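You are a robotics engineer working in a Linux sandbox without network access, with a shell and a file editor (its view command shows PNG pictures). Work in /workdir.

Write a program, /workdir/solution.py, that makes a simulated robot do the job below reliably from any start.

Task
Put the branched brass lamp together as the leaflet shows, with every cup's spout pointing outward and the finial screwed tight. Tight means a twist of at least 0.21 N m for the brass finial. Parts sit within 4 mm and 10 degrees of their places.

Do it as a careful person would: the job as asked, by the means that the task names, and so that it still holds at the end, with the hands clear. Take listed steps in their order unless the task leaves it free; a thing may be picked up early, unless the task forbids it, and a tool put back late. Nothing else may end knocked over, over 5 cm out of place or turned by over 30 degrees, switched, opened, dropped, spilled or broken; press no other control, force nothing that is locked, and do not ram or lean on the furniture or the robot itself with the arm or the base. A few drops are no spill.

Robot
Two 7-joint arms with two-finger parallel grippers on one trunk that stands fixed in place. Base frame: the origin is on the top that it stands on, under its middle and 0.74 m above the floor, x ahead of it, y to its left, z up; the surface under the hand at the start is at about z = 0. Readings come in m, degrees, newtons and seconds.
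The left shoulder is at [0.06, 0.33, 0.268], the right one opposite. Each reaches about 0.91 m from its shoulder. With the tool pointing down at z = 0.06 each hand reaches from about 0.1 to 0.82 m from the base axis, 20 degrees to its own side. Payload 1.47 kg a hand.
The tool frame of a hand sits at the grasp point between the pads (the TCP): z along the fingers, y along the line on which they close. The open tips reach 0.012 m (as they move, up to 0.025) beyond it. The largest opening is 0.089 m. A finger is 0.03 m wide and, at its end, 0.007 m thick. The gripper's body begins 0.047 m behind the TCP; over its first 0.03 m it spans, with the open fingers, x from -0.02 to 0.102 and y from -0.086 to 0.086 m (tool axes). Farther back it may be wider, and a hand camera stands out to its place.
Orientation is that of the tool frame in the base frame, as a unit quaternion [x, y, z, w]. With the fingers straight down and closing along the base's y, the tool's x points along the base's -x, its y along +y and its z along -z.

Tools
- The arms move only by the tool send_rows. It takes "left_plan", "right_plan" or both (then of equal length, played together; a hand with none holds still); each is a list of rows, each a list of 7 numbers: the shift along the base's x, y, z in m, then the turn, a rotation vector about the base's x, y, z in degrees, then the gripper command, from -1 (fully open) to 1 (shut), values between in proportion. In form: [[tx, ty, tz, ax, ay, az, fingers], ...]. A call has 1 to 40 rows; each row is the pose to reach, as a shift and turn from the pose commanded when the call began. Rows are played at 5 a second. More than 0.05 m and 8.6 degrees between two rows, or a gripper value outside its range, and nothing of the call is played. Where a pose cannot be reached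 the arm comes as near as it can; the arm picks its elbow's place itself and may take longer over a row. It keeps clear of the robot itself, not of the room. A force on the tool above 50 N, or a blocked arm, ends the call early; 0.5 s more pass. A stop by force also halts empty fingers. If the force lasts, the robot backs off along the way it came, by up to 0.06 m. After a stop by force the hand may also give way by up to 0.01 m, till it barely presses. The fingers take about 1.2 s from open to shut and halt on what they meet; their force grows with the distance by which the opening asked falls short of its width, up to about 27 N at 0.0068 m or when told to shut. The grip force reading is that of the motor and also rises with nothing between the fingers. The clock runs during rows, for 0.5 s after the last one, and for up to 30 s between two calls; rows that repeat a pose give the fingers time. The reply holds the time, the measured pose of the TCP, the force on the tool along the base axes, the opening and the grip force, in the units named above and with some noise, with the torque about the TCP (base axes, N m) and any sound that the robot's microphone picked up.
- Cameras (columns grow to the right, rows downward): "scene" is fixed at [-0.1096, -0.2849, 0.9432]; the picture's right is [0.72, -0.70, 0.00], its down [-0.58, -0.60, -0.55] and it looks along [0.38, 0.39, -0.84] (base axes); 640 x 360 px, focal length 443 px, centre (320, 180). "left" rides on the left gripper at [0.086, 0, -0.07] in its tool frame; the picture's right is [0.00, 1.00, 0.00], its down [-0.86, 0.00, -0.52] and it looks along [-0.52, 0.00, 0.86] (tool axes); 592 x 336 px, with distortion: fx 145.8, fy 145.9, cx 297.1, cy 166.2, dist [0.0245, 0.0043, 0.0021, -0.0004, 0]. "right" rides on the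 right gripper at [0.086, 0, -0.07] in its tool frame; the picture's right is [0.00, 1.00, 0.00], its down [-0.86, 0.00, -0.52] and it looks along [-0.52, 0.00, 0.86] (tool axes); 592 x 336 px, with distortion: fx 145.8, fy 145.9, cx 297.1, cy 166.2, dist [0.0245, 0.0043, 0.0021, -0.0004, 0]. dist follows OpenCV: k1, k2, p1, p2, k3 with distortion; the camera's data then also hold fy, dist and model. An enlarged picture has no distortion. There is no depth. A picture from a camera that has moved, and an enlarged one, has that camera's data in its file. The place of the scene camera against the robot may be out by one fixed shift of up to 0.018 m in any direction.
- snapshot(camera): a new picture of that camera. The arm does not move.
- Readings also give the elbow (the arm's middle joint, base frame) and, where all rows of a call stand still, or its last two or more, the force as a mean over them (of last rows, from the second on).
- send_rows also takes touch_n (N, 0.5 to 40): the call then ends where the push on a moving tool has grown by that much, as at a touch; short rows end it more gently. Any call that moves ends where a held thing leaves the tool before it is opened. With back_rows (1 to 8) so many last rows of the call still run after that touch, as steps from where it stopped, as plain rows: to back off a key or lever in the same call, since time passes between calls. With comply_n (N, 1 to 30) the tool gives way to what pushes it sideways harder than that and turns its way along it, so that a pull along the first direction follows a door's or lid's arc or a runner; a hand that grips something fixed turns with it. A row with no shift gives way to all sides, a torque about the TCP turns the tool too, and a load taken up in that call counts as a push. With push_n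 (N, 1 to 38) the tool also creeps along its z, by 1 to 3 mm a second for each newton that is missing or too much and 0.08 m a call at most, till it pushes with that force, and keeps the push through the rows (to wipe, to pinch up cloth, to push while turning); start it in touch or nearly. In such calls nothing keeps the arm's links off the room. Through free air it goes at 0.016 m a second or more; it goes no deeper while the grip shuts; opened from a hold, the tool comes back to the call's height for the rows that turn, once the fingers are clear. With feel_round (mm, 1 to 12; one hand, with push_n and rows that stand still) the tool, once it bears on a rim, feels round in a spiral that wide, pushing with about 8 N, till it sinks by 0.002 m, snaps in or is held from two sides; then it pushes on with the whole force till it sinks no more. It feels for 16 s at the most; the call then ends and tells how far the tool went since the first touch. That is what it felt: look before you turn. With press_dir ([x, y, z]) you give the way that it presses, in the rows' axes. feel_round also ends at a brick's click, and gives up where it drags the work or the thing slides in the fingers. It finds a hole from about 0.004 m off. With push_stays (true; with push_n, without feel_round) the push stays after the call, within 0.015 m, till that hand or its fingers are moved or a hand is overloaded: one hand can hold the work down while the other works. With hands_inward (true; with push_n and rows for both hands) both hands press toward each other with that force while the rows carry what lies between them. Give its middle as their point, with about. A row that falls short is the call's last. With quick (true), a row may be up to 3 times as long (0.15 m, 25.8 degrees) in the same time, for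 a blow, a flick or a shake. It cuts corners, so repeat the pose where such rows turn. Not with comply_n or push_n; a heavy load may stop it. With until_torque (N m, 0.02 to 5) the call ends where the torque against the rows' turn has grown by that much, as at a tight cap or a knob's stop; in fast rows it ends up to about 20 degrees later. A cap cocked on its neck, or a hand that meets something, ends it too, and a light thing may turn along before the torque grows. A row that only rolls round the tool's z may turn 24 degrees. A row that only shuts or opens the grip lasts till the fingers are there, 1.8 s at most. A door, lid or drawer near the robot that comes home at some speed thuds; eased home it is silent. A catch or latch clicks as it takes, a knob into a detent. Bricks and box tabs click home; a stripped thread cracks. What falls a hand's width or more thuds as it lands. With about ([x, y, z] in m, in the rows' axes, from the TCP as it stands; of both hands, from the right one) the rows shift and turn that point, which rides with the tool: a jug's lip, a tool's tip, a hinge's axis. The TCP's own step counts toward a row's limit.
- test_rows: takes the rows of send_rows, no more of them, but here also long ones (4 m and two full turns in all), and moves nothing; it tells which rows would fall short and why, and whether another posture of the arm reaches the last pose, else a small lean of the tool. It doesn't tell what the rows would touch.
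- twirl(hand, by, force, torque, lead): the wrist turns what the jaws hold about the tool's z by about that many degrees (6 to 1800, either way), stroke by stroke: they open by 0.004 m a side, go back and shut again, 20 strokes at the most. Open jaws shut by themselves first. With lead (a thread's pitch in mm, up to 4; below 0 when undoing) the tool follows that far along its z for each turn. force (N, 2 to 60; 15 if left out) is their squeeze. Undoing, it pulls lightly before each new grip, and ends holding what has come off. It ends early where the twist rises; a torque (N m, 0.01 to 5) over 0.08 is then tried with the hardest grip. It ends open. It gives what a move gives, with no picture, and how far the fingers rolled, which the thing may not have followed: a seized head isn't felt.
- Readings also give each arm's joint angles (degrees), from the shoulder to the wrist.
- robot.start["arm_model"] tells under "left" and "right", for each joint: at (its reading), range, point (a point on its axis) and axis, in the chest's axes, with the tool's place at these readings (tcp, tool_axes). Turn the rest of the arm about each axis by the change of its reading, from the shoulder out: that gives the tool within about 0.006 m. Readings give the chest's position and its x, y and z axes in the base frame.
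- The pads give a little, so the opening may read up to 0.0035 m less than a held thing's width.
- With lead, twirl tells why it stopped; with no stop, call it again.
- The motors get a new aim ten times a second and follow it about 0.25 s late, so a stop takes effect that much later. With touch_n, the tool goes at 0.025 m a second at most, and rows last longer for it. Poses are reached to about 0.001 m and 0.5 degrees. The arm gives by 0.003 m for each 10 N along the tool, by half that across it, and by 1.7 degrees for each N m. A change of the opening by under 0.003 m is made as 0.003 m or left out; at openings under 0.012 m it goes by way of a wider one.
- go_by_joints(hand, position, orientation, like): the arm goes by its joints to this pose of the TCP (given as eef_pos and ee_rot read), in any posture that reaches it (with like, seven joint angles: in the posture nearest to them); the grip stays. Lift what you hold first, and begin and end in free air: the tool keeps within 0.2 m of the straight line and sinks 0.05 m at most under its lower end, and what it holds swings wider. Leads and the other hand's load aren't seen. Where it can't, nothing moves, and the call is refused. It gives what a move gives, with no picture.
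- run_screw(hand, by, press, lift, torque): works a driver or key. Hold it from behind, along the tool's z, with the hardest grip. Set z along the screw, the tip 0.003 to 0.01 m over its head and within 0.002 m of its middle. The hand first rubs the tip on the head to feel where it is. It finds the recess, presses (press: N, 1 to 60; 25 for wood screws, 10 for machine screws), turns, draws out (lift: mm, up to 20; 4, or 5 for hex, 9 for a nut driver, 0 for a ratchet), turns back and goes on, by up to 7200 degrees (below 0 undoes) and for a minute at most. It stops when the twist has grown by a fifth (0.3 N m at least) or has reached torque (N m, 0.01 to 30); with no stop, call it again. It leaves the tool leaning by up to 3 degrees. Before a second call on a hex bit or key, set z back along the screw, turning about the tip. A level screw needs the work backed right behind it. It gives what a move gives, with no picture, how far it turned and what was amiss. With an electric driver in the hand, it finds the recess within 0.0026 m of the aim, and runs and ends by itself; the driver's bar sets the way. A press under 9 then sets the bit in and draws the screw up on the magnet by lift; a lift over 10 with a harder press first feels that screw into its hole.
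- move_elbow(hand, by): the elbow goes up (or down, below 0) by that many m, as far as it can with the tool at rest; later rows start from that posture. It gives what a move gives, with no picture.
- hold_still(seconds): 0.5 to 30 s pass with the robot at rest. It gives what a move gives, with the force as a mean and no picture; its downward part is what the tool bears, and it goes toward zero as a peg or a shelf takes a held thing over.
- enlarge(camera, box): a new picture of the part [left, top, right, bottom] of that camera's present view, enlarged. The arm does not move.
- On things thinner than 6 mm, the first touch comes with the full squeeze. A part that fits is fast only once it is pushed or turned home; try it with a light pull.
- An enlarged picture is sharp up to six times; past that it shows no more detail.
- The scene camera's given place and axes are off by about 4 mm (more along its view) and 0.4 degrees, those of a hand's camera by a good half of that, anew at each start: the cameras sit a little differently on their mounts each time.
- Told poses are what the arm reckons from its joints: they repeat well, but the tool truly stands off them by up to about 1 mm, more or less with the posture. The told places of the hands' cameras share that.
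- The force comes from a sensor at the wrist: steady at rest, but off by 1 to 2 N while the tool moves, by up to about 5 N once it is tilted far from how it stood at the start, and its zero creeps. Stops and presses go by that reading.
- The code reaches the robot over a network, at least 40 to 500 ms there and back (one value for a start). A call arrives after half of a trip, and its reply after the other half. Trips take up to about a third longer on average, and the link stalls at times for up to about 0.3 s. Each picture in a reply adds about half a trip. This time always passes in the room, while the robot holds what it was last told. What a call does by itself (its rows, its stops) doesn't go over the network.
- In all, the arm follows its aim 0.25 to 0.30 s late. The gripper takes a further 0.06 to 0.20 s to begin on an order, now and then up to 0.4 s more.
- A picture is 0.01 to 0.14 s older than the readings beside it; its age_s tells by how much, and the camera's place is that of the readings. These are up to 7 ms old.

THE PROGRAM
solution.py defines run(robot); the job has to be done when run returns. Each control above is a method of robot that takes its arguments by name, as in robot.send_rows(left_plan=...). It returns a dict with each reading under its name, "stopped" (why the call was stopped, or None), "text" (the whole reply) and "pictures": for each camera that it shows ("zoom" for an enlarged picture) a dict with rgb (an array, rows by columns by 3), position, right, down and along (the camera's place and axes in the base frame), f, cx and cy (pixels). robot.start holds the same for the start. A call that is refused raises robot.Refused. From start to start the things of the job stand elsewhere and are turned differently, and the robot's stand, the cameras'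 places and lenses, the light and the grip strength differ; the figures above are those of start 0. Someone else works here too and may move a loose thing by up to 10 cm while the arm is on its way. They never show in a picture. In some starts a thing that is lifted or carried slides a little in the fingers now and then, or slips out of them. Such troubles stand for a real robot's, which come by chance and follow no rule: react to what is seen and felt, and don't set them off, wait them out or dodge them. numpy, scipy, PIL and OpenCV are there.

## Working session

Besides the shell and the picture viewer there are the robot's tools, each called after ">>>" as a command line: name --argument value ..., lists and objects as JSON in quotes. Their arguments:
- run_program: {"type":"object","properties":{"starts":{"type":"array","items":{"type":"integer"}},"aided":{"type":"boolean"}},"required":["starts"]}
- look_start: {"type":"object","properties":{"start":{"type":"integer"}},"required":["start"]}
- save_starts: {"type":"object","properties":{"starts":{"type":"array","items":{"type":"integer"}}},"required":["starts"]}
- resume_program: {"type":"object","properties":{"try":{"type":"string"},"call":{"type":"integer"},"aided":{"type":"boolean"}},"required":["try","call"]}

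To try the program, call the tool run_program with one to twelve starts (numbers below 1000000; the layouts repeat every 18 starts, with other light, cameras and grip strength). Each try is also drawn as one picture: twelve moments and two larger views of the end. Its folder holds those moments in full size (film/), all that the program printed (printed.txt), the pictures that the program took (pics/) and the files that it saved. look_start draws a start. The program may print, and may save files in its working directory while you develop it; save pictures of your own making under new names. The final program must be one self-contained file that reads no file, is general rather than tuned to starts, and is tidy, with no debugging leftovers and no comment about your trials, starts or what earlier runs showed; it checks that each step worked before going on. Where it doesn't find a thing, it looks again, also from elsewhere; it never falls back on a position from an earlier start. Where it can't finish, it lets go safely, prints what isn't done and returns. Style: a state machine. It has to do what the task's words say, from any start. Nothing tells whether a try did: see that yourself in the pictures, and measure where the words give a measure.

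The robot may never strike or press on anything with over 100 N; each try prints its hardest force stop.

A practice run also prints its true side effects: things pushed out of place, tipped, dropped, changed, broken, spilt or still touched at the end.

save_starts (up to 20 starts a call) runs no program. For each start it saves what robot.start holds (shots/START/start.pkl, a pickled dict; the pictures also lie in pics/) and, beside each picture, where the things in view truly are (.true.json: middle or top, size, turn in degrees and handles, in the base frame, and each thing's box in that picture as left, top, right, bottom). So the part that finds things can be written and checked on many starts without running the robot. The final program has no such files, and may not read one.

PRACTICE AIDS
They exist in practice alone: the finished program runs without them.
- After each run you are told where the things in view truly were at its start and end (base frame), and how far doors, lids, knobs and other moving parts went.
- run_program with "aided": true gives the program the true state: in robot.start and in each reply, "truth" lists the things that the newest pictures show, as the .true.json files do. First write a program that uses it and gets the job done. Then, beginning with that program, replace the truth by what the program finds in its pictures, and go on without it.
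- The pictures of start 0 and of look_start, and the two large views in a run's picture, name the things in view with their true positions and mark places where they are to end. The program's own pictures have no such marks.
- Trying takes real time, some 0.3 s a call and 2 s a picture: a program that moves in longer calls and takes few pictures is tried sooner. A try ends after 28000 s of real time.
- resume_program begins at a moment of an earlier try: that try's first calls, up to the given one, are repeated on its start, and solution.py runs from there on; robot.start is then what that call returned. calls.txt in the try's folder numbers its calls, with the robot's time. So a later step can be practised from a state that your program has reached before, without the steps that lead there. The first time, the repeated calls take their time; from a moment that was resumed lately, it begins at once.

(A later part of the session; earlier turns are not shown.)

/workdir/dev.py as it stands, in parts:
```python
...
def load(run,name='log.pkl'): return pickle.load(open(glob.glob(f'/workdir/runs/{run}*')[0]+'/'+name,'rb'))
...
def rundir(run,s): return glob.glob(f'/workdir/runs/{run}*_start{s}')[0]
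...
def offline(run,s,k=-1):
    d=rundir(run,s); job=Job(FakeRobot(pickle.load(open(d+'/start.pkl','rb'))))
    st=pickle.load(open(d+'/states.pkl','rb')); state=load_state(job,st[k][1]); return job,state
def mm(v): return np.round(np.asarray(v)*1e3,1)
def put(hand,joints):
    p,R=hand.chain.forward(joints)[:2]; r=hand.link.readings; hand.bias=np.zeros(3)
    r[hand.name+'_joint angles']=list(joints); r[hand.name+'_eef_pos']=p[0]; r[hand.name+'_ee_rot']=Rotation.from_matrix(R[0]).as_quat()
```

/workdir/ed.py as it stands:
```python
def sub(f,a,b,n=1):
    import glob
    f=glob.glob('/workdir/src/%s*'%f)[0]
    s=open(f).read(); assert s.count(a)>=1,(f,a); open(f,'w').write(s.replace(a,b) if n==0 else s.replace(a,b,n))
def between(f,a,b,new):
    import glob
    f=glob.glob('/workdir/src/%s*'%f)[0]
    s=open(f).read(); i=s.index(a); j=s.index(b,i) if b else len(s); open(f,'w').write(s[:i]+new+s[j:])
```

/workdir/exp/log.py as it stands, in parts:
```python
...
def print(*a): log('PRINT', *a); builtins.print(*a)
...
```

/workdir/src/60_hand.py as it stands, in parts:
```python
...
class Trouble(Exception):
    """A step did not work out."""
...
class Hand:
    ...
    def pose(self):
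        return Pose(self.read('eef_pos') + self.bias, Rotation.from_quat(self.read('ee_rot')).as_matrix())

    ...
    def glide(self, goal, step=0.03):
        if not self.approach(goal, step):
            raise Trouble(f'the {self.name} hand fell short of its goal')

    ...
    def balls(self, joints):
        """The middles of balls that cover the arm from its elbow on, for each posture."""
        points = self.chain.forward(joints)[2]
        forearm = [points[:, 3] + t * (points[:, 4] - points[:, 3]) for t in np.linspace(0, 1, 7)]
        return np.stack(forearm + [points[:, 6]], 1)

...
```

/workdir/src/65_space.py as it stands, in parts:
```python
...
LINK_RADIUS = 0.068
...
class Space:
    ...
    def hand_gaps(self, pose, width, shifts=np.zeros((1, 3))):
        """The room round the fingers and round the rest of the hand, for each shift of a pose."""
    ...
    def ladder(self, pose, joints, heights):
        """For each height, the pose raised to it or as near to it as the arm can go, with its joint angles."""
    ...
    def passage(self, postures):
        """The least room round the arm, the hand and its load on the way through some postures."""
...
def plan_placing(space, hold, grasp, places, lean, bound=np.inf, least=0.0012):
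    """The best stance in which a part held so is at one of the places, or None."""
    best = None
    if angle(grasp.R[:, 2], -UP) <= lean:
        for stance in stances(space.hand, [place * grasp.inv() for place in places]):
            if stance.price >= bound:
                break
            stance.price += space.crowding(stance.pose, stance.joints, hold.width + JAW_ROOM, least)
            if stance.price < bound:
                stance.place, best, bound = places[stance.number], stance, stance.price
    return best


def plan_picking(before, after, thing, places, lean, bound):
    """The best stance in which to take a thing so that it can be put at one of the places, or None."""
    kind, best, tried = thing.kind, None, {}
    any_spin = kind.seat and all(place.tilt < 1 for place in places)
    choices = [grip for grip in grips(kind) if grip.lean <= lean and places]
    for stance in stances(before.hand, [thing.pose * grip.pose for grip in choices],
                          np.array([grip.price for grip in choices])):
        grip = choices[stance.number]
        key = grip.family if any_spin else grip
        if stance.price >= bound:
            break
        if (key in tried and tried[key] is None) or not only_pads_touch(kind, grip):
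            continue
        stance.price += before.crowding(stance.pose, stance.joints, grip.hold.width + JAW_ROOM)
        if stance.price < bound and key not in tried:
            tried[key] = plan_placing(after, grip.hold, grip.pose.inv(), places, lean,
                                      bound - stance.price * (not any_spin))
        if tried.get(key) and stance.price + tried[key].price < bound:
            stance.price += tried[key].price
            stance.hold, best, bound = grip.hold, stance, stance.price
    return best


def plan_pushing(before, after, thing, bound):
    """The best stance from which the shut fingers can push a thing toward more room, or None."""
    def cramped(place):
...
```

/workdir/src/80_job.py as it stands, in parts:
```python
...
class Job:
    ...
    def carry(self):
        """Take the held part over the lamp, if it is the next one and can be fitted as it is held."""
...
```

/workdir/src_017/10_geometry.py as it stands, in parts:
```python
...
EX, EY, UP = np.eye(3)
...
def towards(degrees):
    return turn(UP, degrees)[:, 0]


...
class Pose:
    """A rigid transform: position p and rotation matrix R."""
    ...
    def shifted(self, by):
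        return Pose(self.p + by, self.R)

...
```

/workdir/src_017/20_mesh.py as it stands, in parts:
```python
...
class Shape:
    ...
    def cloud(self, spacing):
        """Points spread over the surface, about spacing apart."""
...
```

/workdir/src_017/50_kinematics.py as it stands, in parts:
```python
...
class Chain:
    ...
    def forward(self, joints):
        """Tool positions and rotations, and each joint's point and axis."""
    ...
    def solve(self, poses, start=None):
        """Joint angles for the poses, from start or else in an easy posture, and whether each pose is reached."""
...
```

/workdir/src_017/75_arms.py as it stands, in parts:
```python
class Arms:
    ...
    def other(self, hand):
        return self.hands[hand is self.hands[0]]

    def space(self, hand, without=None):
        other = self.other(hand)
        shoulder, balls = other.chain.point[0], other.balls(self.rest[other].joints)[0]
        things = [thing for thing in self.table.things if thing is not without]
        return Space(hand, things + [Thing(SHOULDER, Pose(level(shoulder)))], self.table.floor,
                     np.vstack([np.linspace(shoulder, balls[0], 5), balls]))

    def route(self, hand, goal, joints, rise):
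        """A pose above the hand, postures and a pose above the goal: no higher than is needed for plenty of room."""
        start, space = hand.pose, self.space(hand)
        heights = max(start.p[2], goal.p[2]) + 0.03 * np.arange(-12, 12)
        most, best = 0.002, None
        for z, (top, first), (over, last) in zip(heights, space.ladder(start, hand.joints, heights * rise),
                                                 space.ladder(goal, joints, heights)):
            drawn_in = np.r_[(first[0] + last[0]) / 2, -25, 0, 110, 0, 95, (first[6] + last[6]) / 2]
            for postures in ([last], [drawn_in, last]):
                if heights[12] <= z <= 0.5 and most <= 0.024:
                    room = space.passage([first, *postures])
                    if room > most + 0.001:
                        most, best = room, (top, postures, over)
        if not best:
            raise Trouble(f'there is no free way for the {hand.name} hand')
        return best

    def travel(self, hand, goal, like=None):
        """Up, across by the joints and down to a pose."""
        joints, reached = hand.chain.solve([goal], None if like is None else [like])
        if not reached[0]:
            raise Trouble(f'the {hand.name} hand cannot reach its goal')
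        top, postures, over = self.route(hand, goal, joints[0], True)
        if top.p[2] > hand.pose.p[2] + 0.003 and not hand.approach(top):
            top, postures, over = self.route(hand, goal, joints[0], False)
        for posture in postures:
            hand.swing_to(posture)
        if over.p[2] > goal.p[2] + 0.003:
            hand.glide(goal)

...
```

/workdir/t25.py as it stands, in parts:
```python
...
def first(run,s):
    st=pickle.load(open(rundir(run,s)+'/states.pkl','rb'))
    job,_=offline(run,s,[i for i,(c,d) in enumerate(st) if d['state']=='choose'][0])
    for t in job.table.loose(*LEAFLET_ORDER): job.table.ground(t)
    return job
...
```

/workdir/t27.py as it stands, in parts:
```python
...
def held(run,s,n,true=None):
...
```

>>> run_program --starts '[27,28,31,32,35,23]'

```text
start 27: the program ran to its end; ended at 1220 s after 818 calls; force stops 0; side effects: none; picture: runs/019_start27/film.png
truly, at the start (base frame, m): brass lamp foot middle [0.327, 0.071, 0.118], turned -74.0 degrees; thick brass stem middle [0.435, 0.241, 0.029], turned -93.0 degrees; brass hub middle [0.443, 0.336, 0.014], turned -93.0 degrees; slim brass stem middle [0.448, 0.426, 0.034], turned -93.0 degrees; wide brass ring middle [0.329, 0.239, 0.011], turned -93.0 degrees; brass oil dish middle [0.426, -0.142, 0.016], turned -90.0 degrees; small brass bead middle [0.442, -0.247, 0.012], turned -90.0 degrees; lamp arm middle [0.205, -0.246, 0.018], turned -95.0 degrees; oil cup middle [0.265, -0.188, 0.02], turned 0.0 degrees; lamp arm middle [0.291, -0.361, 0.028], turned -167.0 degrees; oil cup middle [0.265, -0.115, 0.02], turned 0.0 degrees; lamp arm middle [0.4, -0.415, 0.018], turned 13.0 degrees; oil cup middle [0.332, -0.153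, 0.02], turned 0.0 degrees; lamp arm middle [0.274, 0.417, 0.034], turned 87.0 degrees; oil cup middle [0.264, 0.316, 0.02], turned -3.0 degrees; lamp arm middle [0.2, 0.475, 0.019], turned 161.0 degrees
truly, at the end (base frame, m): brass lamp foot middle [0.327, 0.071, 0.118], turned -74.0 degrees; thick brass stem middle [0.327, 0.071, 0.065], turned -36.0 degrees; brass hub middle [0.327, 0.071, 0.1], turned -31.0 degrees; slim brass stem middle [0.328, 0.071, 0.14], turned -92.0 degrees; wide brass ring middle [0.328, 0.071, 0.177], turned -157.0 degrees; brass oil dish middle [0.327, 0.072, 0.196], turned -81.0 degrees; small brass bead middle [0.328, 0.072, 0.216], turned -68.0 degrees; lamp arm middle [0.38, 0.039, 0.116], turned -31.0 degrees; oil cup middle [0.238, 0.124, 0.139], turned 149.0 degrees; lamp arm middle [0.272, 0.041, 0.116], turned -151.0 degrees; oil cup middle [0.417, 0.121, 0.139], turned 31.0 degrees; lamp arm middle [0.273, 0.103, 0.116], turned 149.0 degrees; oil cup middle [0.328, 0.175, 0.139], turned 88.0 degrees; lamp arm middle [0.381, 0.101, 0.116], turned 29.0 degrees; oil cup middle [0.236, 0.021, 0.139], turned -152.0 degrees; lamp arm middle [0.328, 0.133, 0.116], turned 89.0 degrees
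The lamp is put together and its finial is tight.

start 28: the program ran to its end; ended at 1300 s after 828 calls; force stops 0; side effects: none; picture: runs/019_start28/film.png
truly, at the start (base frame, m): brass lamp foot middle [0.246, 0.139, 0.118], turned -71.0 degrees; thick brass stem middle [0.391, 0.313, 0.029], turned -87.0 degrees; brass hub middle [0.388, 0.408, 0.014], turned -87.0 degrees; slim brass stem middle [0.383, 0.498, 0.034], turned -87.0 degrees; wide brass ring middle [0.286, 0.299, 0.011], turned -87.0 degrees; brass oil dish middle [0.357, -0.061, 0.016], turned -86.0 degrees; small brass bead middle [0.38, -0.165, 0.012], turned -86.0 degrees; lamp arm middle [0.409, 0.055, 0.018], turned 89.0 degrees; oil cup middle [0.199, -0.117, 0.02], turned 4.0 degrees; lamp arm middle [0.26, -0.215, 0.034], turned -86.0 degrees; oil cup middle [0.194, -0.044, 0.02], turned 4.0 degrees; lamp arm middle [0.464, -0.146, 0.018], turned -93.0 degrees; oil cup middle [0.263, -0.078, 0.02], turned 4.0 degrees; lamp arm middle [0.147, 0.522, 0.011], turned 155.0 degrees; oil cup middle [0.212, 0.367, 0.02], turned 3.0 degrees; lamp arm middle [0.261, 0.472, 0.034], turned 93.0 degrees
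truly, at the end (base frame, m): brass lamp foot middle [0.246, 0.139, 0.118], turned -71.0 degrees; thick brass stem middle [0.246, 0.139, 0.065], turned -175.0 degrees; brass hub middle [0.246, 0.139, 0.1], turned -121.0 degrees; slim brass stem middle [0.246, 0.139, 0.14], turned -104.0 degrees; wide brass ring middle [0.245, 0.139, 0.177], turned -177.0 degrees; brass oil dish middle [0.246, 0.14, 0.196], turned -81.0 degrees; small brass bead middle [0.246, 0.14, 0.216], turned -55.0 degrees; lamp arm middle [0.309, 0.138, 0.116], turned -1.0 degrees; oil cup middle [0.197, 0.231, 0.139], turned 120.0 degrees; lamp arm middle [0.276, 0.085, 0.116], turned -61.0 degrees; oil cup middle [0.35, 0.137, 0.139], turned -1.0 degrees; lamp arm middle [0.214, 0.086, 0.116], turned -121.0 degrees; oil cup middle [0.3, 0.228, 0.139], turned 59.0 degrees; lamp arm middle [0.216, 0.194, 0.116], turned 119.0 degrees; oil cup middle [0.142, 0.142, 0.139], turned 178.0 degrees; lamp arm middle [0.279, 0.193, 0.116], turned 59.0 degrees
The lamp is put together and its finial is tight.

start 31: the program ran to its end; ended at 1235 s after 820 calls; force stops 0; side effects: none; picture: runs/019_start31/film.png
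truly, at the start (base frame, m): brass lamp foot middle [0.257, 0.038, 0.118], turned -88.0 degrees; thick brass stem middle [0.385, 0.22, 0.029], turned -90.0 degrees; brass hub middle [0.388, 0.315, 0.014], turned -90.0 degrees; slim brass stem middle [0.388, 0.405, 0.034], turned -90.0 degrees; wide brass ring middle [0.28, 0.212, 0.011], turned -90.0 degrees; brass oil dish middle [0.372, -0.2, 0.016], turned -90.0 degrees; small brass bead middle [0.388, -0.305, 0.012], turned -90.0 degrees; lamp arm middle [0.208, -0.442, 0.019], turned -41.0 degrees; oil cup middle [0.21, -0.245, 0.02], turned 0.0 degrees; lamp arm middle [0.304, -0.102, 0.018], turned -165.0 degrees; oil cup middle [0.21, -0.172, 0.02], turned 0.0 degrees; lamp arm middle [0.282, -0.393, 0.027], turned -90.0 degrees; oil cup middle [0.277, -0.21, 0.02], turned 0.0 degrees; lamp arm middle [0.34, 0.156, 0.018], turned -165.0 degrees; oil cup middle [0.21, 0.285, 0.02], turned 0.0 degrees; lamp arm middle [0.253, 0.394, 0.025], turned -107.0 degrees
truly, at the end (base frame, m): brass lamp foot middle [0.257, 0.038, 0.118], turned -88.0 degrees; thick brass stem middle [0.257, 0.037, 0.065], turned 16.0 degrees; brass hub middle [0.257, 0.038, 0.1], turned -105.0 degrees; slim brass stem middle [0.257, 0.037, 0.14], turned -89.0 degrees; wide brass ring middle [0.256, 0.038, 0.177], turned -171.0 degrees; brass oil dish middle [0.257, 0.038, 0.196], turned -51.0 degrees; small brass bead middle [0.257, 0.037, 0.216], turned -98.0 degrees; lamp arm middle [0.212, 0.082, 0.116], turned 135.0 degrees; oil cup middle [0.182, 0.11, 0.139], turned 136.0 degrees; lamp arm middle [0.241, -0.022, 0.116], turned -105.0 degrees; oil cup middle [0.33, -0.035, 0.139], turned -47.0 degrees; lamp arm middle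 [0.317, 0.054, 0.116], turned 15.0 degrees; oil cup middle [0.282, 0.138, 0.139], turned 75.0 degrees; lamp arm middle [0.272, 0.098, 0.116], turned 75.0 degrees; oil cup middle [0.157, 0.01, 0.139], turned -164.0 degrees; lamp arm middle [0.301, -0.006, 0.116], turned -45.0 degrees
The lamp is put together and its finial is tight.

start 32: the program ran to its end; ended at 921 s after 746 calls; force stops 0; side effects: lamp cup is still touched; picture: runs/019_start32/film.png
truly, at the start (base frame, m): brass lamp foot middle [0.269, -0.004, 0.118], turned -92.0 degrees; thick brass stem middle [0.385, 0.22, 0.029], turned -90.0 degrees; brass hub middle [0.388, 0.315, 0.014], turned -90.0 degrees; slim brass stem middle [0.388, 0.405, 0.034], turned -90.0 degrees; wide brass ring middle [0.28, 0.212, 0.011], turned -90.0 degrees; brass oil dish middle [0.366, -0.185, 0.016], turned -91.0 degrees; small brass bead middle [0.38, -0.29, 0.012], turned -91.0 degrees; oil cup middle [0.204, -0.227, 0.02], turned -1.0 degrees; lamp arm middle [0.337, -0.439, 0.019], turned -104.0 degrees; oil cup middle [0.205, -0.154, 0.02], turned -1.0 degrees; lamp arm middle [0.457, -0.375, 0.018], turned -65.0 degrees; oil cup middle [0.271, -0.193, 0.02], turned -1.0 degrees; lamp arm middle [0.372, 0.137, 0.018], turned -7.0 degrees; oil cup middle [0.21, 0.285, 0.02], turned 0.0 degrees; lamp arm middle [0.265, 0.387, 0.034], turned 90.0 degrees; oil cup middle [0.21, 0.212, 0.02], turned 0.0 degrees
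truly, at the end (base frame, m): brass lamp foot middle [0.268, -0.003, 0.118], turned -92.0 degrees; thick brass stem middle [0.268, -0.003, 0.065], turned -166.0 degrees; brass hub middle [0.268, -0.002, 0.1], turned -105.0 degrees; slim brass stem middle [0.269, -0.003, 0.14], turned -99.0 degrees; wide brass ring middle [0.28, 0.212, 0.011], turned -90.0 degrees; brass oil dish middle [0.366, -0.185, 0.016], turned -91.0 degrees; small brass bead middle [0.38, -0.29, 0.012], turned -91.0 degrees; lamp arm middle [0.207, -0.019, 0.116], turned -165.0 degrees; oil cup middle [0.242, -0.103, 0.139], turned -105.0 degrees; lamp arm middle [0.252, -0.063, 0.116], turned -105.0 degrees; oil cup middle [0.341, -0.075, 0.139], turned -48.0 degrees; lamp arm middle [0.312, -0.046, 0.116], turned -45.0 degrees; oil cup middle [0.367, 0.025, 0.139], turned 15.0 degrees; lamp arm middle [0.328, 0.014, 0.116], turned 15.0 degrees; oil cup middle [0.21, 0.284, 0.32], turned 1.0 degrees; lamp arm middle [0.283, 0.058, 0.116], turned 75.0 degrees
carry: there is no free way for the right hand
carry: there is no free way for the right hand
survey: there is no free way for the right hand
set_down: there is no free way for the right hand
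carry: there is no free way for the right hand
survey: there is no free way for the right hand
set_down: there is no free way for the right hand
carry: there is no free way for the right hand
survey: there is no free way for the right hand
set_down: there is no free way for the right hand
carry: there is no free way for the right hand
survey: there is no free way for the right hand
set_down: there is no free way for the right hand
carry: there is no free way for the right hand
survey: there is no free way for the right hand
set_down: there is no free way for the right hand
carry: there is no free way for the right hand
survey: there is no free way for the right hand
set_down: there is no free way for the right hand
carry: there is no free way for the right hand
finish: there is no free way for the right hand
Not done: 1 x cup not fitted, 1 x ring not fitted, 1 x dish not fitted, 1 x bead not fitted, 1 x finial not fitted, finial not screwed tight

start 35: the program ran to its end; ended at 1631 s after 860 calls; force stops 0; side effects: none; picture: runs/019_start35/film.png
truly, at the start (base frame, m): brass lamp foot middle [0.288, 0.014, 0.118], turned -115.0 degrees; thick brass stem middle [0.401, 0.216, 0.029], turned -90.0 degrees; brass hub middle [0.404, 0.311, 0.014], turned -90.0 degrees; slim brass stem middle [0.404, 0.401, 0.034], turned -90.0 degrees; wide brass ring middle [0.296, 0.208, 0.011], turned -90.0 degrees; brass oil dish middle [0.38, -0.171, 0.016], turned -92.0 degrees; small brass bead middle [0.393, -0.276, 0.012], turned -92.0 degrees; lamp arm middle [0.466, -0.273, 0.019], turned -25.0 degrees; oil cup middle [0.217, -0.211, 0.02], turned -2.0 degrees; oil cup middle [0.219, -0.138, 0.02], turned -2.0 degrees; lamp arm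 middle [0.394, -0.376, 0.017], turned 168.0 degrees; oil cup middle [0.285, -0.178, 0.02], turned -2.0 degrees; lamp arm middle [0.472, 0.356, 0.018], turned 75.0 degrees; oil cup middle [0.226, 0.281, 0.02], turned 0.0 degrees; lamp arm middle [0.354, 0.495, 0.018], turned -141.0 degrees; oil cup middle [0.226, 0.208, 0.02], turned 0.0 degrees
truly, at the end (base frame, m): brass lamp foot middle [0.288, 0.014, 0.118], turned -115.0 degrees; thick brass stem middle [0.287, 0.013, 0.065], turned 5.0 degrees; brass hub middle [0.288, 0.013, 0.1], turned 1.0 degrees; slim brass stem middle [0.288, 0.013, 0.14], turned -90.0 degrees; wide brass ring middle [0.287, 0.014, 0.177], turned -129.0 degrees; brass oil dish middle [0.288, 0.014, 0.196], turned -36.0 degrees; small brass bead middle [0.288, 0.014, 0.216], turned -27.0 degrees; lamp arm middle [0.256, 0.067, 0.116], turned 121.0 degrees; oil cup middle [0.341, -0.076, 0.139], turned -60.0 degrees; lamp arm middle [0.258, -0.041, 0.116], turned -119.0 degrees; oil cup middle [0.339, 0.104, 0.139], turned 61.0 degrees; lamp arm middle [0.319, 0.068, 0.116], turned 61.0 degrees; oil cup middle [0.392, 0.015, 0.139], turned 1.0 degrees; lamp arm middle [0.351, 0.014, 0.116], turned 1.0 degrees; oil cup middle [0.185, 0.012, 0.139], turned -180.0 degrees; lamp arm middle [0.226, 0.013, 0.116], turned -179.0 degrees
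The lamp is put together and its finial is tight.

start 23: the program ran to its end; ended at 1350 s after 1016 calls; force stops 0; side effects: none; picture: runs/019_start23/film.png
truly, at the start (base frame, m): brass lamp foot middle [0.308, 0.039, 0.118], turned -70.0 degrees; thick brass stem middle [0.434, 0.265, 0.029], turned -88.0 degrees; brass hub middle [0.434, 0.36, 0.014], turned -88.0 degrees; slim brass stem middle [0.431, 0.45, 0.034], turned -88.0 degrees; wide brass ring middle [0.33, 0.253, 0.011], turned -88.0 degrees; brass oil dish middle [0.422, -0.15, 0.016], turned -90.0 degrees; small brass bead middle [0.438, -0.255, 0.012], turned -90.0 degrees; lamp arm middle [0.536, -0.283, 0.018], turned 128.0 degrees; oil cup middle [0.26, -0.195, 0.02], turned 0.0 degrees; lamp arm middle [0.247, -0.304, 0.025], turned 58.0 degrees; oil cup middle [0.26, -0.122, 0.02], turned 0.0 degrees; lamp arm middle [0.438, -0.008, 0.018], turned -93.0 degrees; oil cup middle [0.327, -0.16, 0.02], turned 0.0 degrees; lamp arm middle [0.284, 0.51, 0.018], turned 2.0 degrees; oil cup middle [0.257, 0.324, 0.02], turned 2.0 degrees; lamp arm middle [0.419, 0.548, 0.018], turned -53.0 degrees
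truly, at the end (base frame, m): brass lamp foot middle [0.308, 0.039, 0.118], turned -71.0 degrees; thick brass stem middle [0.308, 0.039, 0.065], turned 2.0 degrees; brass hub middle [0.308, 0.039, 0.1], turned -92.0 degrees; slim brass stem middle [0.309, 0.039, 0.14], turned -134.0 degrees; wide brass ring middle [0.309, 0.039, 0.177], turned -156.0 degrees; brass oil dish middle [0.308, 0.04, 0.196], turned -66.0 degrees; small brass bead middle [0.308, 0.04, 0.216], turned -64.0 degrees; lamp arm middle [0.311, 0.101, 0.116], turned 88.0 degrees; oil cup middle [0.312, 0.142, 0.139], turned 88.0 degrees; oil cup middle [0.4, 0.087, 0.139], turned 26.0 degrees; lamp arm middle [0.306, -0.024, 0.116], turned -92.0 degrees; oil cup middle [0.396, -0.017, 0.139], turned -34.0 degrees; lamp arm middle [0.361, 0.005, 0.116], turned -32.0 degrees; oil cup middle [0.221, 0.094, 0.139], turned 148.0 degrees; lamp arm middle [0.256, 0.072, 0.116], turned 148.0 degrees; oil cup middle [0.304, -0.065, 0.139], turned -93.0 degrees
pick: the slim stem is not where it was
The lamp is put together and its finial is tight.
```

```bash
cd /workdir; grep -E '^ *[0-9]+\.[0-9] #' runs/019_start32/log.txt | awk '$1>640' | grep -vE 'fit ' | cut -c1-200 | head -40; grep -E 'STATE pick' runs/019_start35/log.txt | cut -c1-170
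```

```text
 641.5 #482    regard cup 75 found 0.88 n 200 grip [-0.6  0.  16. ] moved [-0.8  0.   0.8] [ 0.3 -0.1  0.2] w 41.5
 641.5 #482 STATE carry right cup 11 cpu 0.9 
 646.5 #484 STATE plug right cup 11 cpu 0.1 price 0.2 lean 23 az 17 q [43. 21.  1. 99. 10. 81. 24.]
 648.6 #489    regard cup 77 found 0.96 n 199 grip [-0.4  0.  15.7] moved [ 0.3  0.  -0.3] [-0.1  0.  -0.1] w 41.5
 650.2 #492    regard cup 78 found 0.96 n 199 grip [-0.2  0.  15.5] moved [ 0.2 -0.  -0.2] [ 0.   0.1 -0. ] w 41.5
 655.1 #495    entry off [-0.2 -0.4 -7.8] [-0.1  0.2 -0. ] short 0.2 F [ 1.3 -0.1  0.5] M [ 0.07  0.06 -0.05]
 656.8 #496    seated off [ 0.3 -0.2 -1. ] [-0.1  0.2 -0. ] short 0.0 F [ 1.4 -0.2  2.5] M [ 0.07  0.09 -0.05]
 656.8 #496 STATE let_go right cup 11 cpu 0.4 
 660.2 #499 STATE choose right cup 12 cpu 0.3 
 660.2 #499 STATE pick right cup 12 cpu 0.7 price 0.5 lean 20 az -14 q [ 64.  33.   5. 103.  23.  49.  66.] at [209.7 212.2  20.7] tilt 0 hold 0
 677.7 #509    regard cup 81 found 0.88 n 187 grip [-0.2  0.1 14.8] moved [-0.3  0.1 -0. ] [-0.1 -0.2 -0.3] w 40.0
 677.7 #509 STATE carry right cup 12 cpu 1.4 
 685.5 #512 STATE plug right cup 12 cpu 0.8 price 0.2 lean 23 az 61 q [62. 25. -0. 92. -1. 86.  1.]
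 687.5 #517    regard cup 83 found 0.93 n 187 grip [ 0.3  0.1 14.3] moved [ 0.5  0.  -0.5] [-0.1  0.2  0. ] w 40.0
 689.1 #520    regard cup 84 found 0.95 n 188 grip [ 0.3  0.1 14.4] moved [-0.  0.  0.] [-0.  -0.1 -0.1] w 40.0
 694.2 #523    entry off [-0.1 -0.  -7.8] [-0.   0.2 -0.1] short 0.2 F [ 0.7  0.3 -0.3] M [ 0.04  0.05 -0.06]
 695.9 #524    seated off [-0.1  0.6 -0.3] [-0.   0.2 -0.1] short 0.0 F [0.9 0.7 1.2] M [ 0.02  0.09 -0.07]
 695.9 #524 STATE let_go right cup 12 cpu 0.3 
 699.4 #527 STATE choose right cup 13 cpu 0.3 
 699.4 #527 STATE pick left cup 13 cpu 0.8 price 0.7 lean 20 az 29 q [ 65.  32.   6. 107.  25.  41.  79.] at [ 201.6 -226.4   20.3] tilt 0 hold 0
 735.4 #545    regard cup 87 found 0.91 n 208 grip [-1.4  0.1 18. ] moved [-1.5  0.1  2.3] [ 1.2 -0.5  0.4] w 41.3
 735.4 #545 STATE carry left cup 13 cpu 1.1 
 744.1 #548 STATE plug left cup 13 cpu 0.9 price 0.2 lean 22 az -74 q [68. 22. -0. 96. -2. 84. -5.]
 746.0 #553    regard cup 89 found 0.88 n 208 grip [-0.6  0.1 17.2] moved [ 0.8 -0.  -0.8] [-0.1 -0.   0. ] w 41.3
 747.9 #556    regard cup 90 found 0.89 n 210 grip [-0.6  0.1 17.2] moved [ 0. -0. -0.] [-0.1 -0.   0.1] w 41.3
 752.9 #559    entry off [-0.1  0.1 -8. ] [-0.3  0.1 -0. ] short -0.0 F [ 0.4  0.4 -0.5] M [-0.07  0.04  0.02]
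 754.6 #560    seated off [ 0.2 -0.  -1.4] [ 0.2  0.  -0.1] short 0.0 F [0.4 0.4 0.7] M [-0.05  0.04  0.02]
 754.6 #560 STATE let_go left cup 13 cpu 0.5 
 757.9 #563 STATE choose left cup 14 cpu 0.4 
 757.9 #563 STATE pick left cup 14 cpu 0.4 price 1.5 lean 20 az 15 q [  7. -12.  -1. 162.   9.  49.  14.] at [276.  280.8  21.3] tilt 0 hold 0
 773.6 #573    regard cup 93 found 0.95 n 192 grip [-1.6  0.1 17. ] moved [-1.5  0.1  2.3] [2.4 0.1 6.1] w 40.0
 773.6 #573 STATE carry left cup 14 cpu 0.7 
 780.9 #576 STATE plug left cup 14 cpu 0.1 price 0.4 lean 22 az -143 q [ 83.  -5.   1. 133. -22.  65. -48.]
 783.7 #581    regard cup 95 found 0.92 n 191 grip [-1.1  0.1 16.4] moved [ 0.5  0.  -0.6] [-0.2 -0.2 -0.2] w 40.0
 785.5 #584    regard cup 96 found 0.92 n 191 grip [-1.   0.1 16.3] moved [ 0.1 -0.  -0.1] [ 0.1 -0.   0. ] w 40.0
 790.5 #587    entry off [ 0.4 -0.2 -8.5] [-0.1  0.1  0. ] short -0.5 F [ 0.2  0.6 -0.5] M [-0.08  0.   -0.02]
 792.2 #588    seated off [ 0.3  0.2 -1.3] [-0.  -0.1  0. ] short 0.0 F [2.5 0.9 0. ] M [-0.05 -0.08 -0.03]
 792.2 #588 STATE let_go left cup 14 cpu 0.4 
 795.5 #591 STATE choose left cup 15 cpu 0.4 
 795.5 #591 STATE pick right cup 15 cpu 2.0 price 3.9 lean 20 az -15 q [65. 45.  5. 83. 20. 55. 73.] at [209.9 284.1  20. ] tilt 0 hold 0
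 112.9 #97 STATE pick left thick stem 1 cpu 3.5 price 2.2 lean 39 az -75 q [ 37.  22.  -2. 125. -26.  67. -23.] at [399.3 214.3  29.2] tilt 1 hold 0
 200.2 #130 STATE pick left hub 2 cpu 7.0 price 5.1 lean 40 az -122 q [ 23.   4.  -3. 155. -76.  40. -32.] at [403.3 310.3  13.6] tilt 0 hold 0
 279.0 #170 STATE pick left slim stem 3 cpu 3.1 price 1.5 lean 40 az 0 q [ -8.  28.  -0. 111.  -5.  81.  -6.] at [405.1 400.3  33.5] tilt 0 hold 0
 336.0 #198 STATE pick left arm 4 cpu 1.4 price 1.9 lean 21 az 91 q [ 71.  22.  12. 129.  33.  12. 140.] at [  92.3 -207.3   19.9] tilt 8 hold 0
 399.3 #233 STATE pick right arm 5 cpu 0.2 price 0.5 lean 10 az -118 q [ -3.  16.   3. 129.  19.  42. 101.] at [ 464.7 -272.3   21.4] tilt 11 hold 0
 465.5 #269 STATE pick left arm 6 cpu 0.5 price 3.2 lean 20 az 3 q [ -4. -24.   1. 170.  -5.  55.   3.] at [230.8 389.8  26.2] tilt 4 hold 0
 528.1 #306 STATE pick left arm 7 cpu 0.1 price 0.2 lean 10 az -17 q [ -9.  18.   0. 126.   2.  49. -26.] at [471.2 354.5  18.2] tilt 7 hold 0
 579.4 #339 STATE pick left arm 8 cpu 0.1 price 1.5 lean 19 az -48 q [-19.  -7.   0. 161. -39.  33. -33.] at [352.5 494.4  17.5] tilt 7 hold 0
 631.9 #371 STATE pick right finial 9 cpu 2.6 price 3.1 lean 40 az -15 q [ -7.  24.   0. 120.   5.  76.   5.] at [ 390.  -346.1   35.7] tilt 0 hold 0
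 686.3 #401 STATE pick right arm 9 cpu 0.9 price 3.7 lean -50 az -98 q [ 25.  17.  -2. 140. -42.  66. 155.] at [ 394.6 -375.1   19.2] tilt 90 hold 0
 728.6 #426 STATE pick right arm 9 cpu 0.1 price 0.5 lean 20 az -56 q [-20.  18.   3. 126.  23.  49.  23.] at [ 517.2 -374.7   19.5] tilt 7 hold 0
 776.3 #457 STATE pick left cup 10 cpu 2.2 price 0.6 lean 10 az -151 q [ 78.  22.  -2. 121. -13.  41. -66.] at [ 218.3 -138.1   20.3] tilt 0 hold 0
 846.8 #495 STATE pick right cup 11 cpu 0.4 price 0.9 lean 20 az -2 q [ 28.  -4.  -0. 154.  13.  48.  19.] at [ 282.2 -179.4   20.6] tilt 0 hold 0
 908.5 #527 STATE pick right cup 12 cpu 0.7 price 0.4 lean 10 az -16 q [ 68.  31.   3. 106.  12.  45.  77.] at [224.6 207.7  20.7] tilt 0 hold 0
 958.8 #556 STATE pick right cup 13 cpu 0.3 price 1.5 lean 20 az 27 q [ 36. -15.  -0. 166.   4.  49.   5.] at [ 214.1 -211.1   19.1] tilt 0 hold 0
1003.5 #583 STATE pick left cup 14 cpu 0.3 price 1.1 lean 20 az -0 q [ 11.  -7.  -0. 158.   5.  49.   7.] at [292.8 275.5  21. ] tilt 0 hold 0
1062.6 #615 STATE pick left cup 15 cpu 1.3 price 3.1 lean 20 az -0 q [ 13. -19.  -1. 169.   5.  49.   8.] at [225.8 279.8  20. ] tilt 0 hold 0
1111.4 #643 STATE pick left ring 16 cpu 4.5 price 2.3 lean 30 az 31 q [ 12.   3.   1. 151.  26.  52.  22.] at [296.9 208.2  13. ] tilt 0 hold 0
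1172.8 #669 STATE pick right dish 17 cpu 5.2 price 1.7 lean 10 az -26 q [ 22.   5.   1. 145.  13.  37.  38.] at [ 383.6 -168.4   17.8] tilt 0 hold 0
1244.1 #709 STATE pick right bead 18 cpu 1.3 price 1.5 lean 0 az 29 q [ 10.  -0.  -0. 157.  -0.  24. -20.] at [ 391.5 -274.6   12.1] tilt 0 hold 0
1294.6 #736 STATE pick right finial 19 cpu 0.1 price 1.1 lean 0 az -31 q [-24.   3.  -0. 152.  -0.  25.   7.] at [ 385.8 -476.1   30.8] tilt 0 hold 0
```

View /workdir/runs/019_start32/film.png

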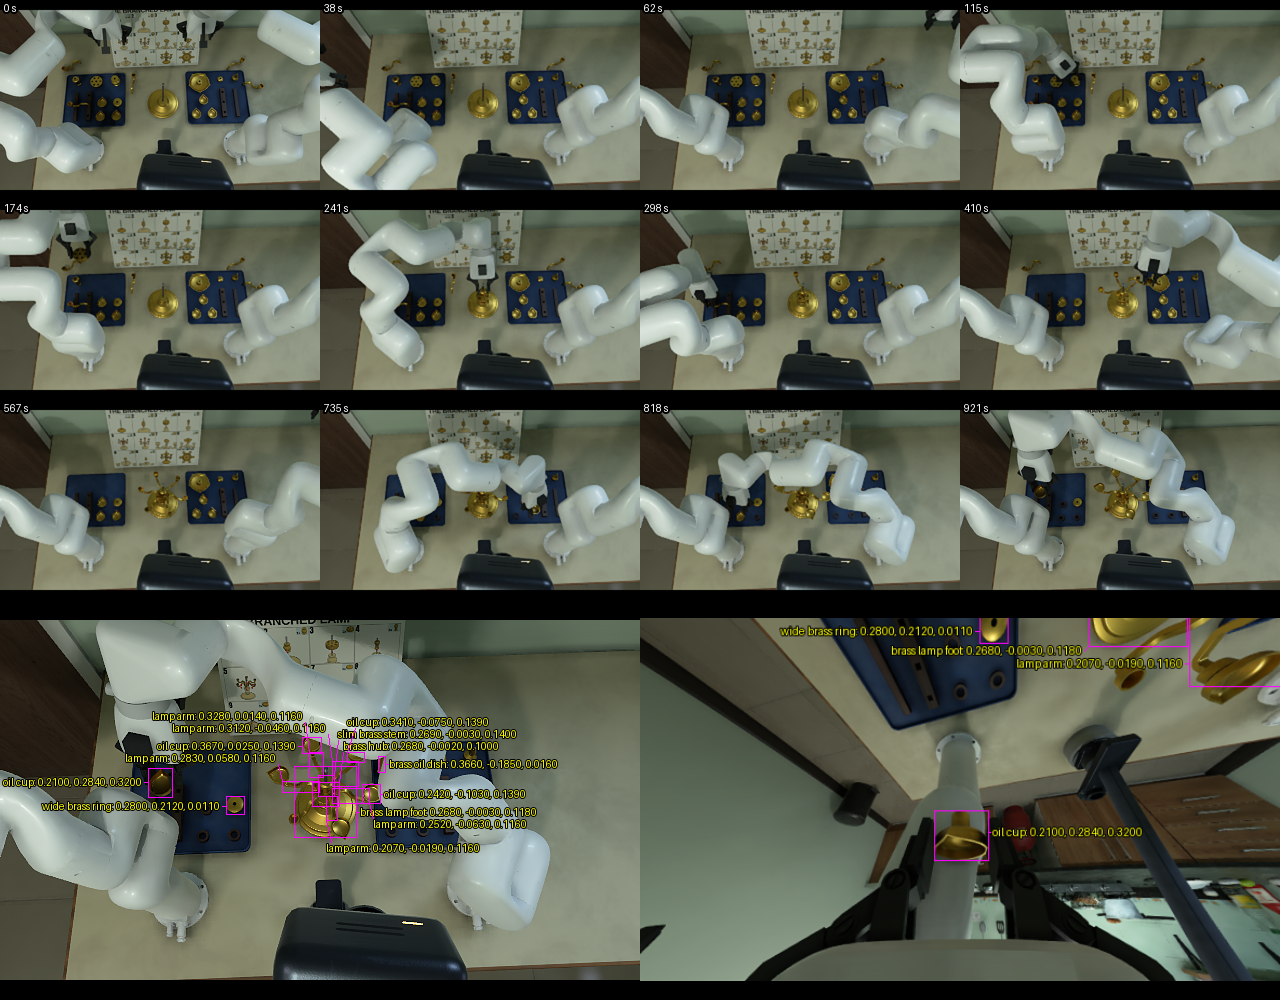

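```bash
cd /workdir; grep -E '^ *[0-9]+\.[0-9] #' runs/019_start32/log.txt | awk '$1>795' | grep -vE 'fit ' | cut -c1-200 | head -20; cat > t20.py <<'E'
from t25 import *
st=pickle.load(open(rundir('019',32)+'/states.pkl','rb'))
for i,(c,d) in enumerate(st):
    if d['state']=='carry' and c>591:
        job,_=offline('019',32,i); h=job.hand
        for hh,e in zip(job.arms.hands,d['hands']): put(hh,np.array(e['joints']))
        sp=job.arms.space(h); print(c,mm(h.pose.p),np.round(h.joints))
        def parts(q):
            p,R=h.chain.forward(q)[:2]; P=Pose(p[0],R[0]); balls=h.balls(q).reshape(-1,3)
            return mm([sp.tree.query(balls)[0].min()-LINK_RADIUS, sp.other.query(balls)[0].min()-2.4*LINK_RADIUS,*next(sp.hand_gaps(P,max(h.width,.03))),sp.tree.query((P*h.grasp)(h.held.kind.cloud[::5]))[0].min()])
        for z,(top,q) in zip(range(99),sp.ladder(h.pose,h.joints,h.pose.p[2]+.03*np.arange(0,14))): print('  ',mm(top.p),np.round(q),parts(q))
        break
E
OMP_NUM_THREADS=1 python3 t20.py
```

```text
 795.5 #591 STATE choose left cup 15 cpu 0.4 
 795.5 #591 STATE pick right cup 15 cpu 2.0 price 3.9 lean 20 az -15 q [65. 45.  5. 83. 20. 55. 73.] at [209.9 284.1  20. ] tilt 0 hold 0
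 827.0 #608    regard cup 99 found 0.90 n 183 grip [-11.8  -0.   20.2] moved [-0.2 -0.   0.1] [ 0.  -0.2 -0.2] w 40.0
 827.0 #608 STATE carry right cup 15 cpu 0.9 
 827.0 #608 PRINT carry: there is no free way for the right hand
 827.0 #608 STATE recover right cup 15 cpu 1.0 
 829.9 #609    call hold_still {'seconds': 1} [219.6 280.8 107.5] F [1.0, -0.5, 0.2] M [0.08, 0.09, -0.02] w 0.04 |  
 833.4 #616    regard cup 100 found 0.94 n 186 grip [-12.3  -0.1  20.5] moved [-0.5 -0.1  0.3] [-0.2  0.2 -0.6] w 40.0
 833.4 #616 STATE carry right cup 15 cpu 0.3 
 833.4 #616 PRINT carry: there is no free way for the right hand
 833.4 #616 STATE recover right cup 15 cpu 1.0 
 837.6 #617    call hold_still {'seconds': 1} [219.7 280.8 167.1] F [0.7, -0.6, 0.2] M [0.1, 0.05, -0.02] w 0.04 |  
 841.1 #624    regard cup 101 found 0.97 n 190 grip [-12.5  -0.1  20.8] moved [-0.2 -0.   0.2] [-0.1 -0.  -0.3] w 40.0
 841.1 #624 STATE survey right cup 15 cpu 0.3 
 841.1 #624 PRINT survey: there is no free way for the right hand
 841.1 #624 STATE recover right cup 15 cpu 0.6 
 845.3 #625    call hold_still {'seconds': 1} [219.5 280.5 227.9] F [1.0, -0.5, 0.2] M [0.09, 0.09, -0.02] w 0.04 |  
 848.6 #632    regard cup 102 found 0.98 n 186 grip [-12.5  -0.1  20.8] moved [0.1 0.1 0. ] [-0.   0.1 -0.2] w 40.0
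 848.6 #632 STATE set_down right cup 15 cpu 0.2 
 848.6 #632 PRINT set_down: there is no free way for the right hand
608 [219.  281.2 108.2] [64. 40.  7. 82. 19. 62. 75.]
   [219.  281.2 108.2] [64. 40.  7. 82. 19. 62. 75.] [17.1 57.1 30.   5.3 44. ]
   [219.  281.2 138.2] [64. 38.  7. 80. 18. 65. 76.] [17.  56.4 26.3  5.2 43.1]
   [219.  281.2 168.2] [64. 37.  7. 78. 18. 69. 77.] [17.2 59.8 17.4  6.7 13.2]
   [219.  281.2 198.2] [64. 35.  7. 75. 18. 73. 78.] [17.1 63.2 13.5  5.3  1.8]
   [219.  281.2 228.2] [64. 35.  7. 71. 17. 77. 80.] [17.  65.4 12.8  5.6  1.9]
   [219.  281.2 258.2] [64. 35.  7. 66. 17. 82. 81.] [17.  71.4 13.3  6.2  0.5]
   [219.  281.2 288.2] [64. 35.  7. 60. 17. 87. 83.] [17.2 74.7 13.   5.4  0.8]
   [219.  281.2 318.2] [64. 37.  7. 52. 17. 92. 85.] [21.8 79.5 14.7  5.6  1. ]
   [219.  281.2 348.2] [ 64.  41.   7.  40.  16. 100.  87.] [35.3 87.4 13.8 13.9  1.9]
   [219.  281.2 348.2] [ 64.  41.   7.  40.  16. 100.  87.] [35.3 87.4 13.8 13.9  1.9]
   [219.  281.2 348.2] [ 64.  41.   7.  40.  16. 100.  87.] [35.3 87.4 13.8 13.9  1.9]
   [219.  281.2 348.2] [ 64.  41.   7.  40.  16. 100.  87.] [35.3 87.4 13.8 13.9  1.9]
   [219.  281.2 348.2] [ 64.  41.   7.  40.  16. 100.  87.] [35.3 87.4 13.8 13.9  1.9]
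   [219.  281.2 348.2] [ 64.  41.   7.  40.  16. 100.  87.] [35.3 87.4 13.8 13.9  1.9]
```

```bash
cd /workdir; python3 - <<'E'
from ed import *
between('75','''        if not best:
            raise Trouble(f'there is no free way''','        for posture in postures:','''        return best

    def sidestep(self, hand):
        """Move a little way toward where the hand has the most room."""
        space, start = self.space(hand), hand.joints
        poses = [hand.pose.shifted(0.05 * towards(way) + 0.02 * UP) for way in range(0, 360, 30)]
        ends, reached = hand.chain.solve(poses, [start] * len(poses))
        rooms = reached * [space.passage([0.7 * start + 0.3 * end, end]) for end in ends]
        if rooms.max() > 0:
            hand.glide(poses[rooms.argmax()])

    def travel(self, hand, goal, like=None):
        """Up, across by the joints and down to a pose."""
        joints, reached = hand.chain.solve([goal], None if like is None else [like])
        if not reached[0]:
            raise Trouble(f'the {hand.name} hand cannot reach its goal')
        rise = True
        for _ in range(4):
            top, postures, over = self.route(hand, goal, joints[0], rise)
            if not postures:
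                self.sidestep(hand)
            elif top.p[2] < hand.pose.p[2] + 0.003 or hand.approach(top):
                break
            else:
                rise = False
        else:
            raise Trouble(f'there is no free way for the {hand.name} hand')
''')
sub('75','most, best = 0.002, None','most, best = 0.002, (start, [], goal)')
E
cat src/50*.py; cat > t20.py <<'E'
from t25 import *
def fake(h):
    def approach(goal,step=0):
        q,ok=h.chain.solve([goal],[h.joints]); print('    glide',mm(goal.p),ok); put(h,q[0]); return True
    def swing(q): print('    swing',np.round(q),'room',mm(job.arms.space(h).passage([h.joints,q]))); put(h,q)
    h.approach=approach; h.swing_to=swing
st=pickle.load(open(rundir('019',32)+'/states.pkl','rb'))
for i,(c,d) in enumerate(st):
    if d['state']=='carry' and 591<c<680:
        job,_=offline('019',32,i); h=job.hand
        for hh,e in zip(job.arms.hands,d['hands']): put(hh,np.array(e['joints'])); fake(hh)
        print(c,mm(h.pose.p)); print(job.carry().__name__)
E
OMP_NUM_THREADS=1 python3 t20.py
```

```text
# ---------------------------------------------------------------- kinematics

class Chain:
    """The joints of one robot arm. All methods work on many postures at once."""

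    EASY = np.array([0, -20, 0, 120, 0, 80, 0.0])
    CARE = np.array([0.6, 0.3, 1, 0.1, 0.5, 0.1, 0])

    def __init__(self, model, chest):
        self.zero = np.array(model['at'], float)
        self.low, self.high = np.array(model['range'], float).T + [[4], [-4]]
        self.point = chest(model['point'])
        self.axis = unit(np.array(model['axis']) @ chest.R.T)
        self.tool = chest * Pose(model['tcp'], square(np.transpose(model['tool_axes'])))
        self.skew = np.cross(np.eye(3), self.axis[:, None])

    def forward(self, joints):
        """Tool positions and rotations, and each joint's point and axis."""
        a = np.radians(np.atleast_2d(joints) - self.zero)[..., None, None]
        steps = np.eye(3) + np.sin(a) * self.skew + (1 - np.cos(a)) * (self.skew @ self.skew)
        R, shift = np.tile(np.eye(3), (len(a), 1, 1)), 0
        points, axes = [], []
        for i in range(7):
            points.append(R @ self.point[i] + shift)
            axes.append(R @ self.axis[i])
            R = R @ steps[:, i]
            shift = points[i] - R @ self.point[i]
        return R @ self.tool.p + shift, R @ self.tool.R, np.stack(points, 1), np.stack(axes, 1)

    def solve(self, poses, start=None):
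        """Joint angles for the poses, from start or else in an easy posture, and whether each pose is reached."""
        goal = np.array([pose.p for pose in poses])
        axes_wanted = np.array([pose.R for pose in poses])
        away = goal - 0.2 * axes_wanted[:, :, 2] - self.point[0]
        liked = np.tile(self.EASY, (len(poses), 1))
        liked[:, 0] = np.degrees(np.arctan2(away[:, 1], away[:, 0])) * self.axis[0, 2]
        joints = liked.copy() if start is None else np.array(start, float)
        rounds = 24 if start is None else 10
        for k in range(rounds + 1):
            p, R, points, axes = self.forward(joints)
            miss = np.c_[goal - p, 0.3 * Rotation.from_matrix(axes_wanted @ R.swapaxes(1, 2)).as_rotvec()]
            if k == rounds:
                break
            J = np.concatenate([np.cross(axes, p[:, None] - points), 0.3 * axes], 2).swapaxes(1, 2)
            drift = 0.3 * self.CARE * np.radians(liked - joints) * (start is None and k < rounds - 5)
            rest = miss - np.einsum('ijk,ik->ij', J, drift)
            step = drift + np.einsum('ikj,ik->ij', J, np.linalg.solve(J @ J.swapaxes(1, 2) + 1e-4 * np.eye(6),
                                                                    rest[..., None])[..., 0])
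            step[:, :6] /= np.maximum(1, np.abs(step[:, :6]).max(1, keepdims=True) / 0.4)
            joints += np.degrees(step)
            joints[:, :6] = np.clip(joints[:, :6], self.low[:6], self.high[:6])
            if start is None:
                joints[:, 6] = wrap(joints[:, 6])
        return joints, (np.linalg.norm(miss, axis=1) < 0.001) & (np.abs(joints[:, 6]) < self.high[6] - 4)


608 [219.  281.2 108.2]
    glide [262.3 256.2 128.2] [ True]
    glide [262.3 256.2 364.3] [ True]
    swing [ 71. -25.   0. 110.   0.  95.  22.] room 23.7
    swing [ 82.   5.   0.  88. -15. 104. -40.] room 30.0
    glide [189.1  81.1 304.3] [ True]
plug
616 [219.2 280.9 167.5]
    glide [262.5 255.9 187.5] [ True]
    glide [262.5 255.9 364.3] [ True]
    swing [ 71. -25.   0. 110.   0.  95.  22.] room 24.0
    swing [ 82.   6.  -0.  87. -15. 105. -40.] room 30.0
    glide [189.   81.8 304.3] [ True]
plug
640 [220.3 279.6 347.5]
    glide [263.6 254.6 367.5] [ True]
    swing [ 71. -25.   0. 110.   0.  95.  23.] room 25.5
    swing [ 82.   6.  -0.  87. -15. 105. -39.] room 29.4
    glide [189.1  81.9 304.4] [ True]
plug
661 [220.3 279.8 346.9]
    glide [263.6 254.8 366.9] [ True]
    swing [ 71. -25.   0. 110.   0.  95.  23.] room 25.7
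    swing [ 82.   6.  -0.  87. -15. 105. -39.] room 29.4
    glide [189.1  81.8 304.4] [ True]
plug
```

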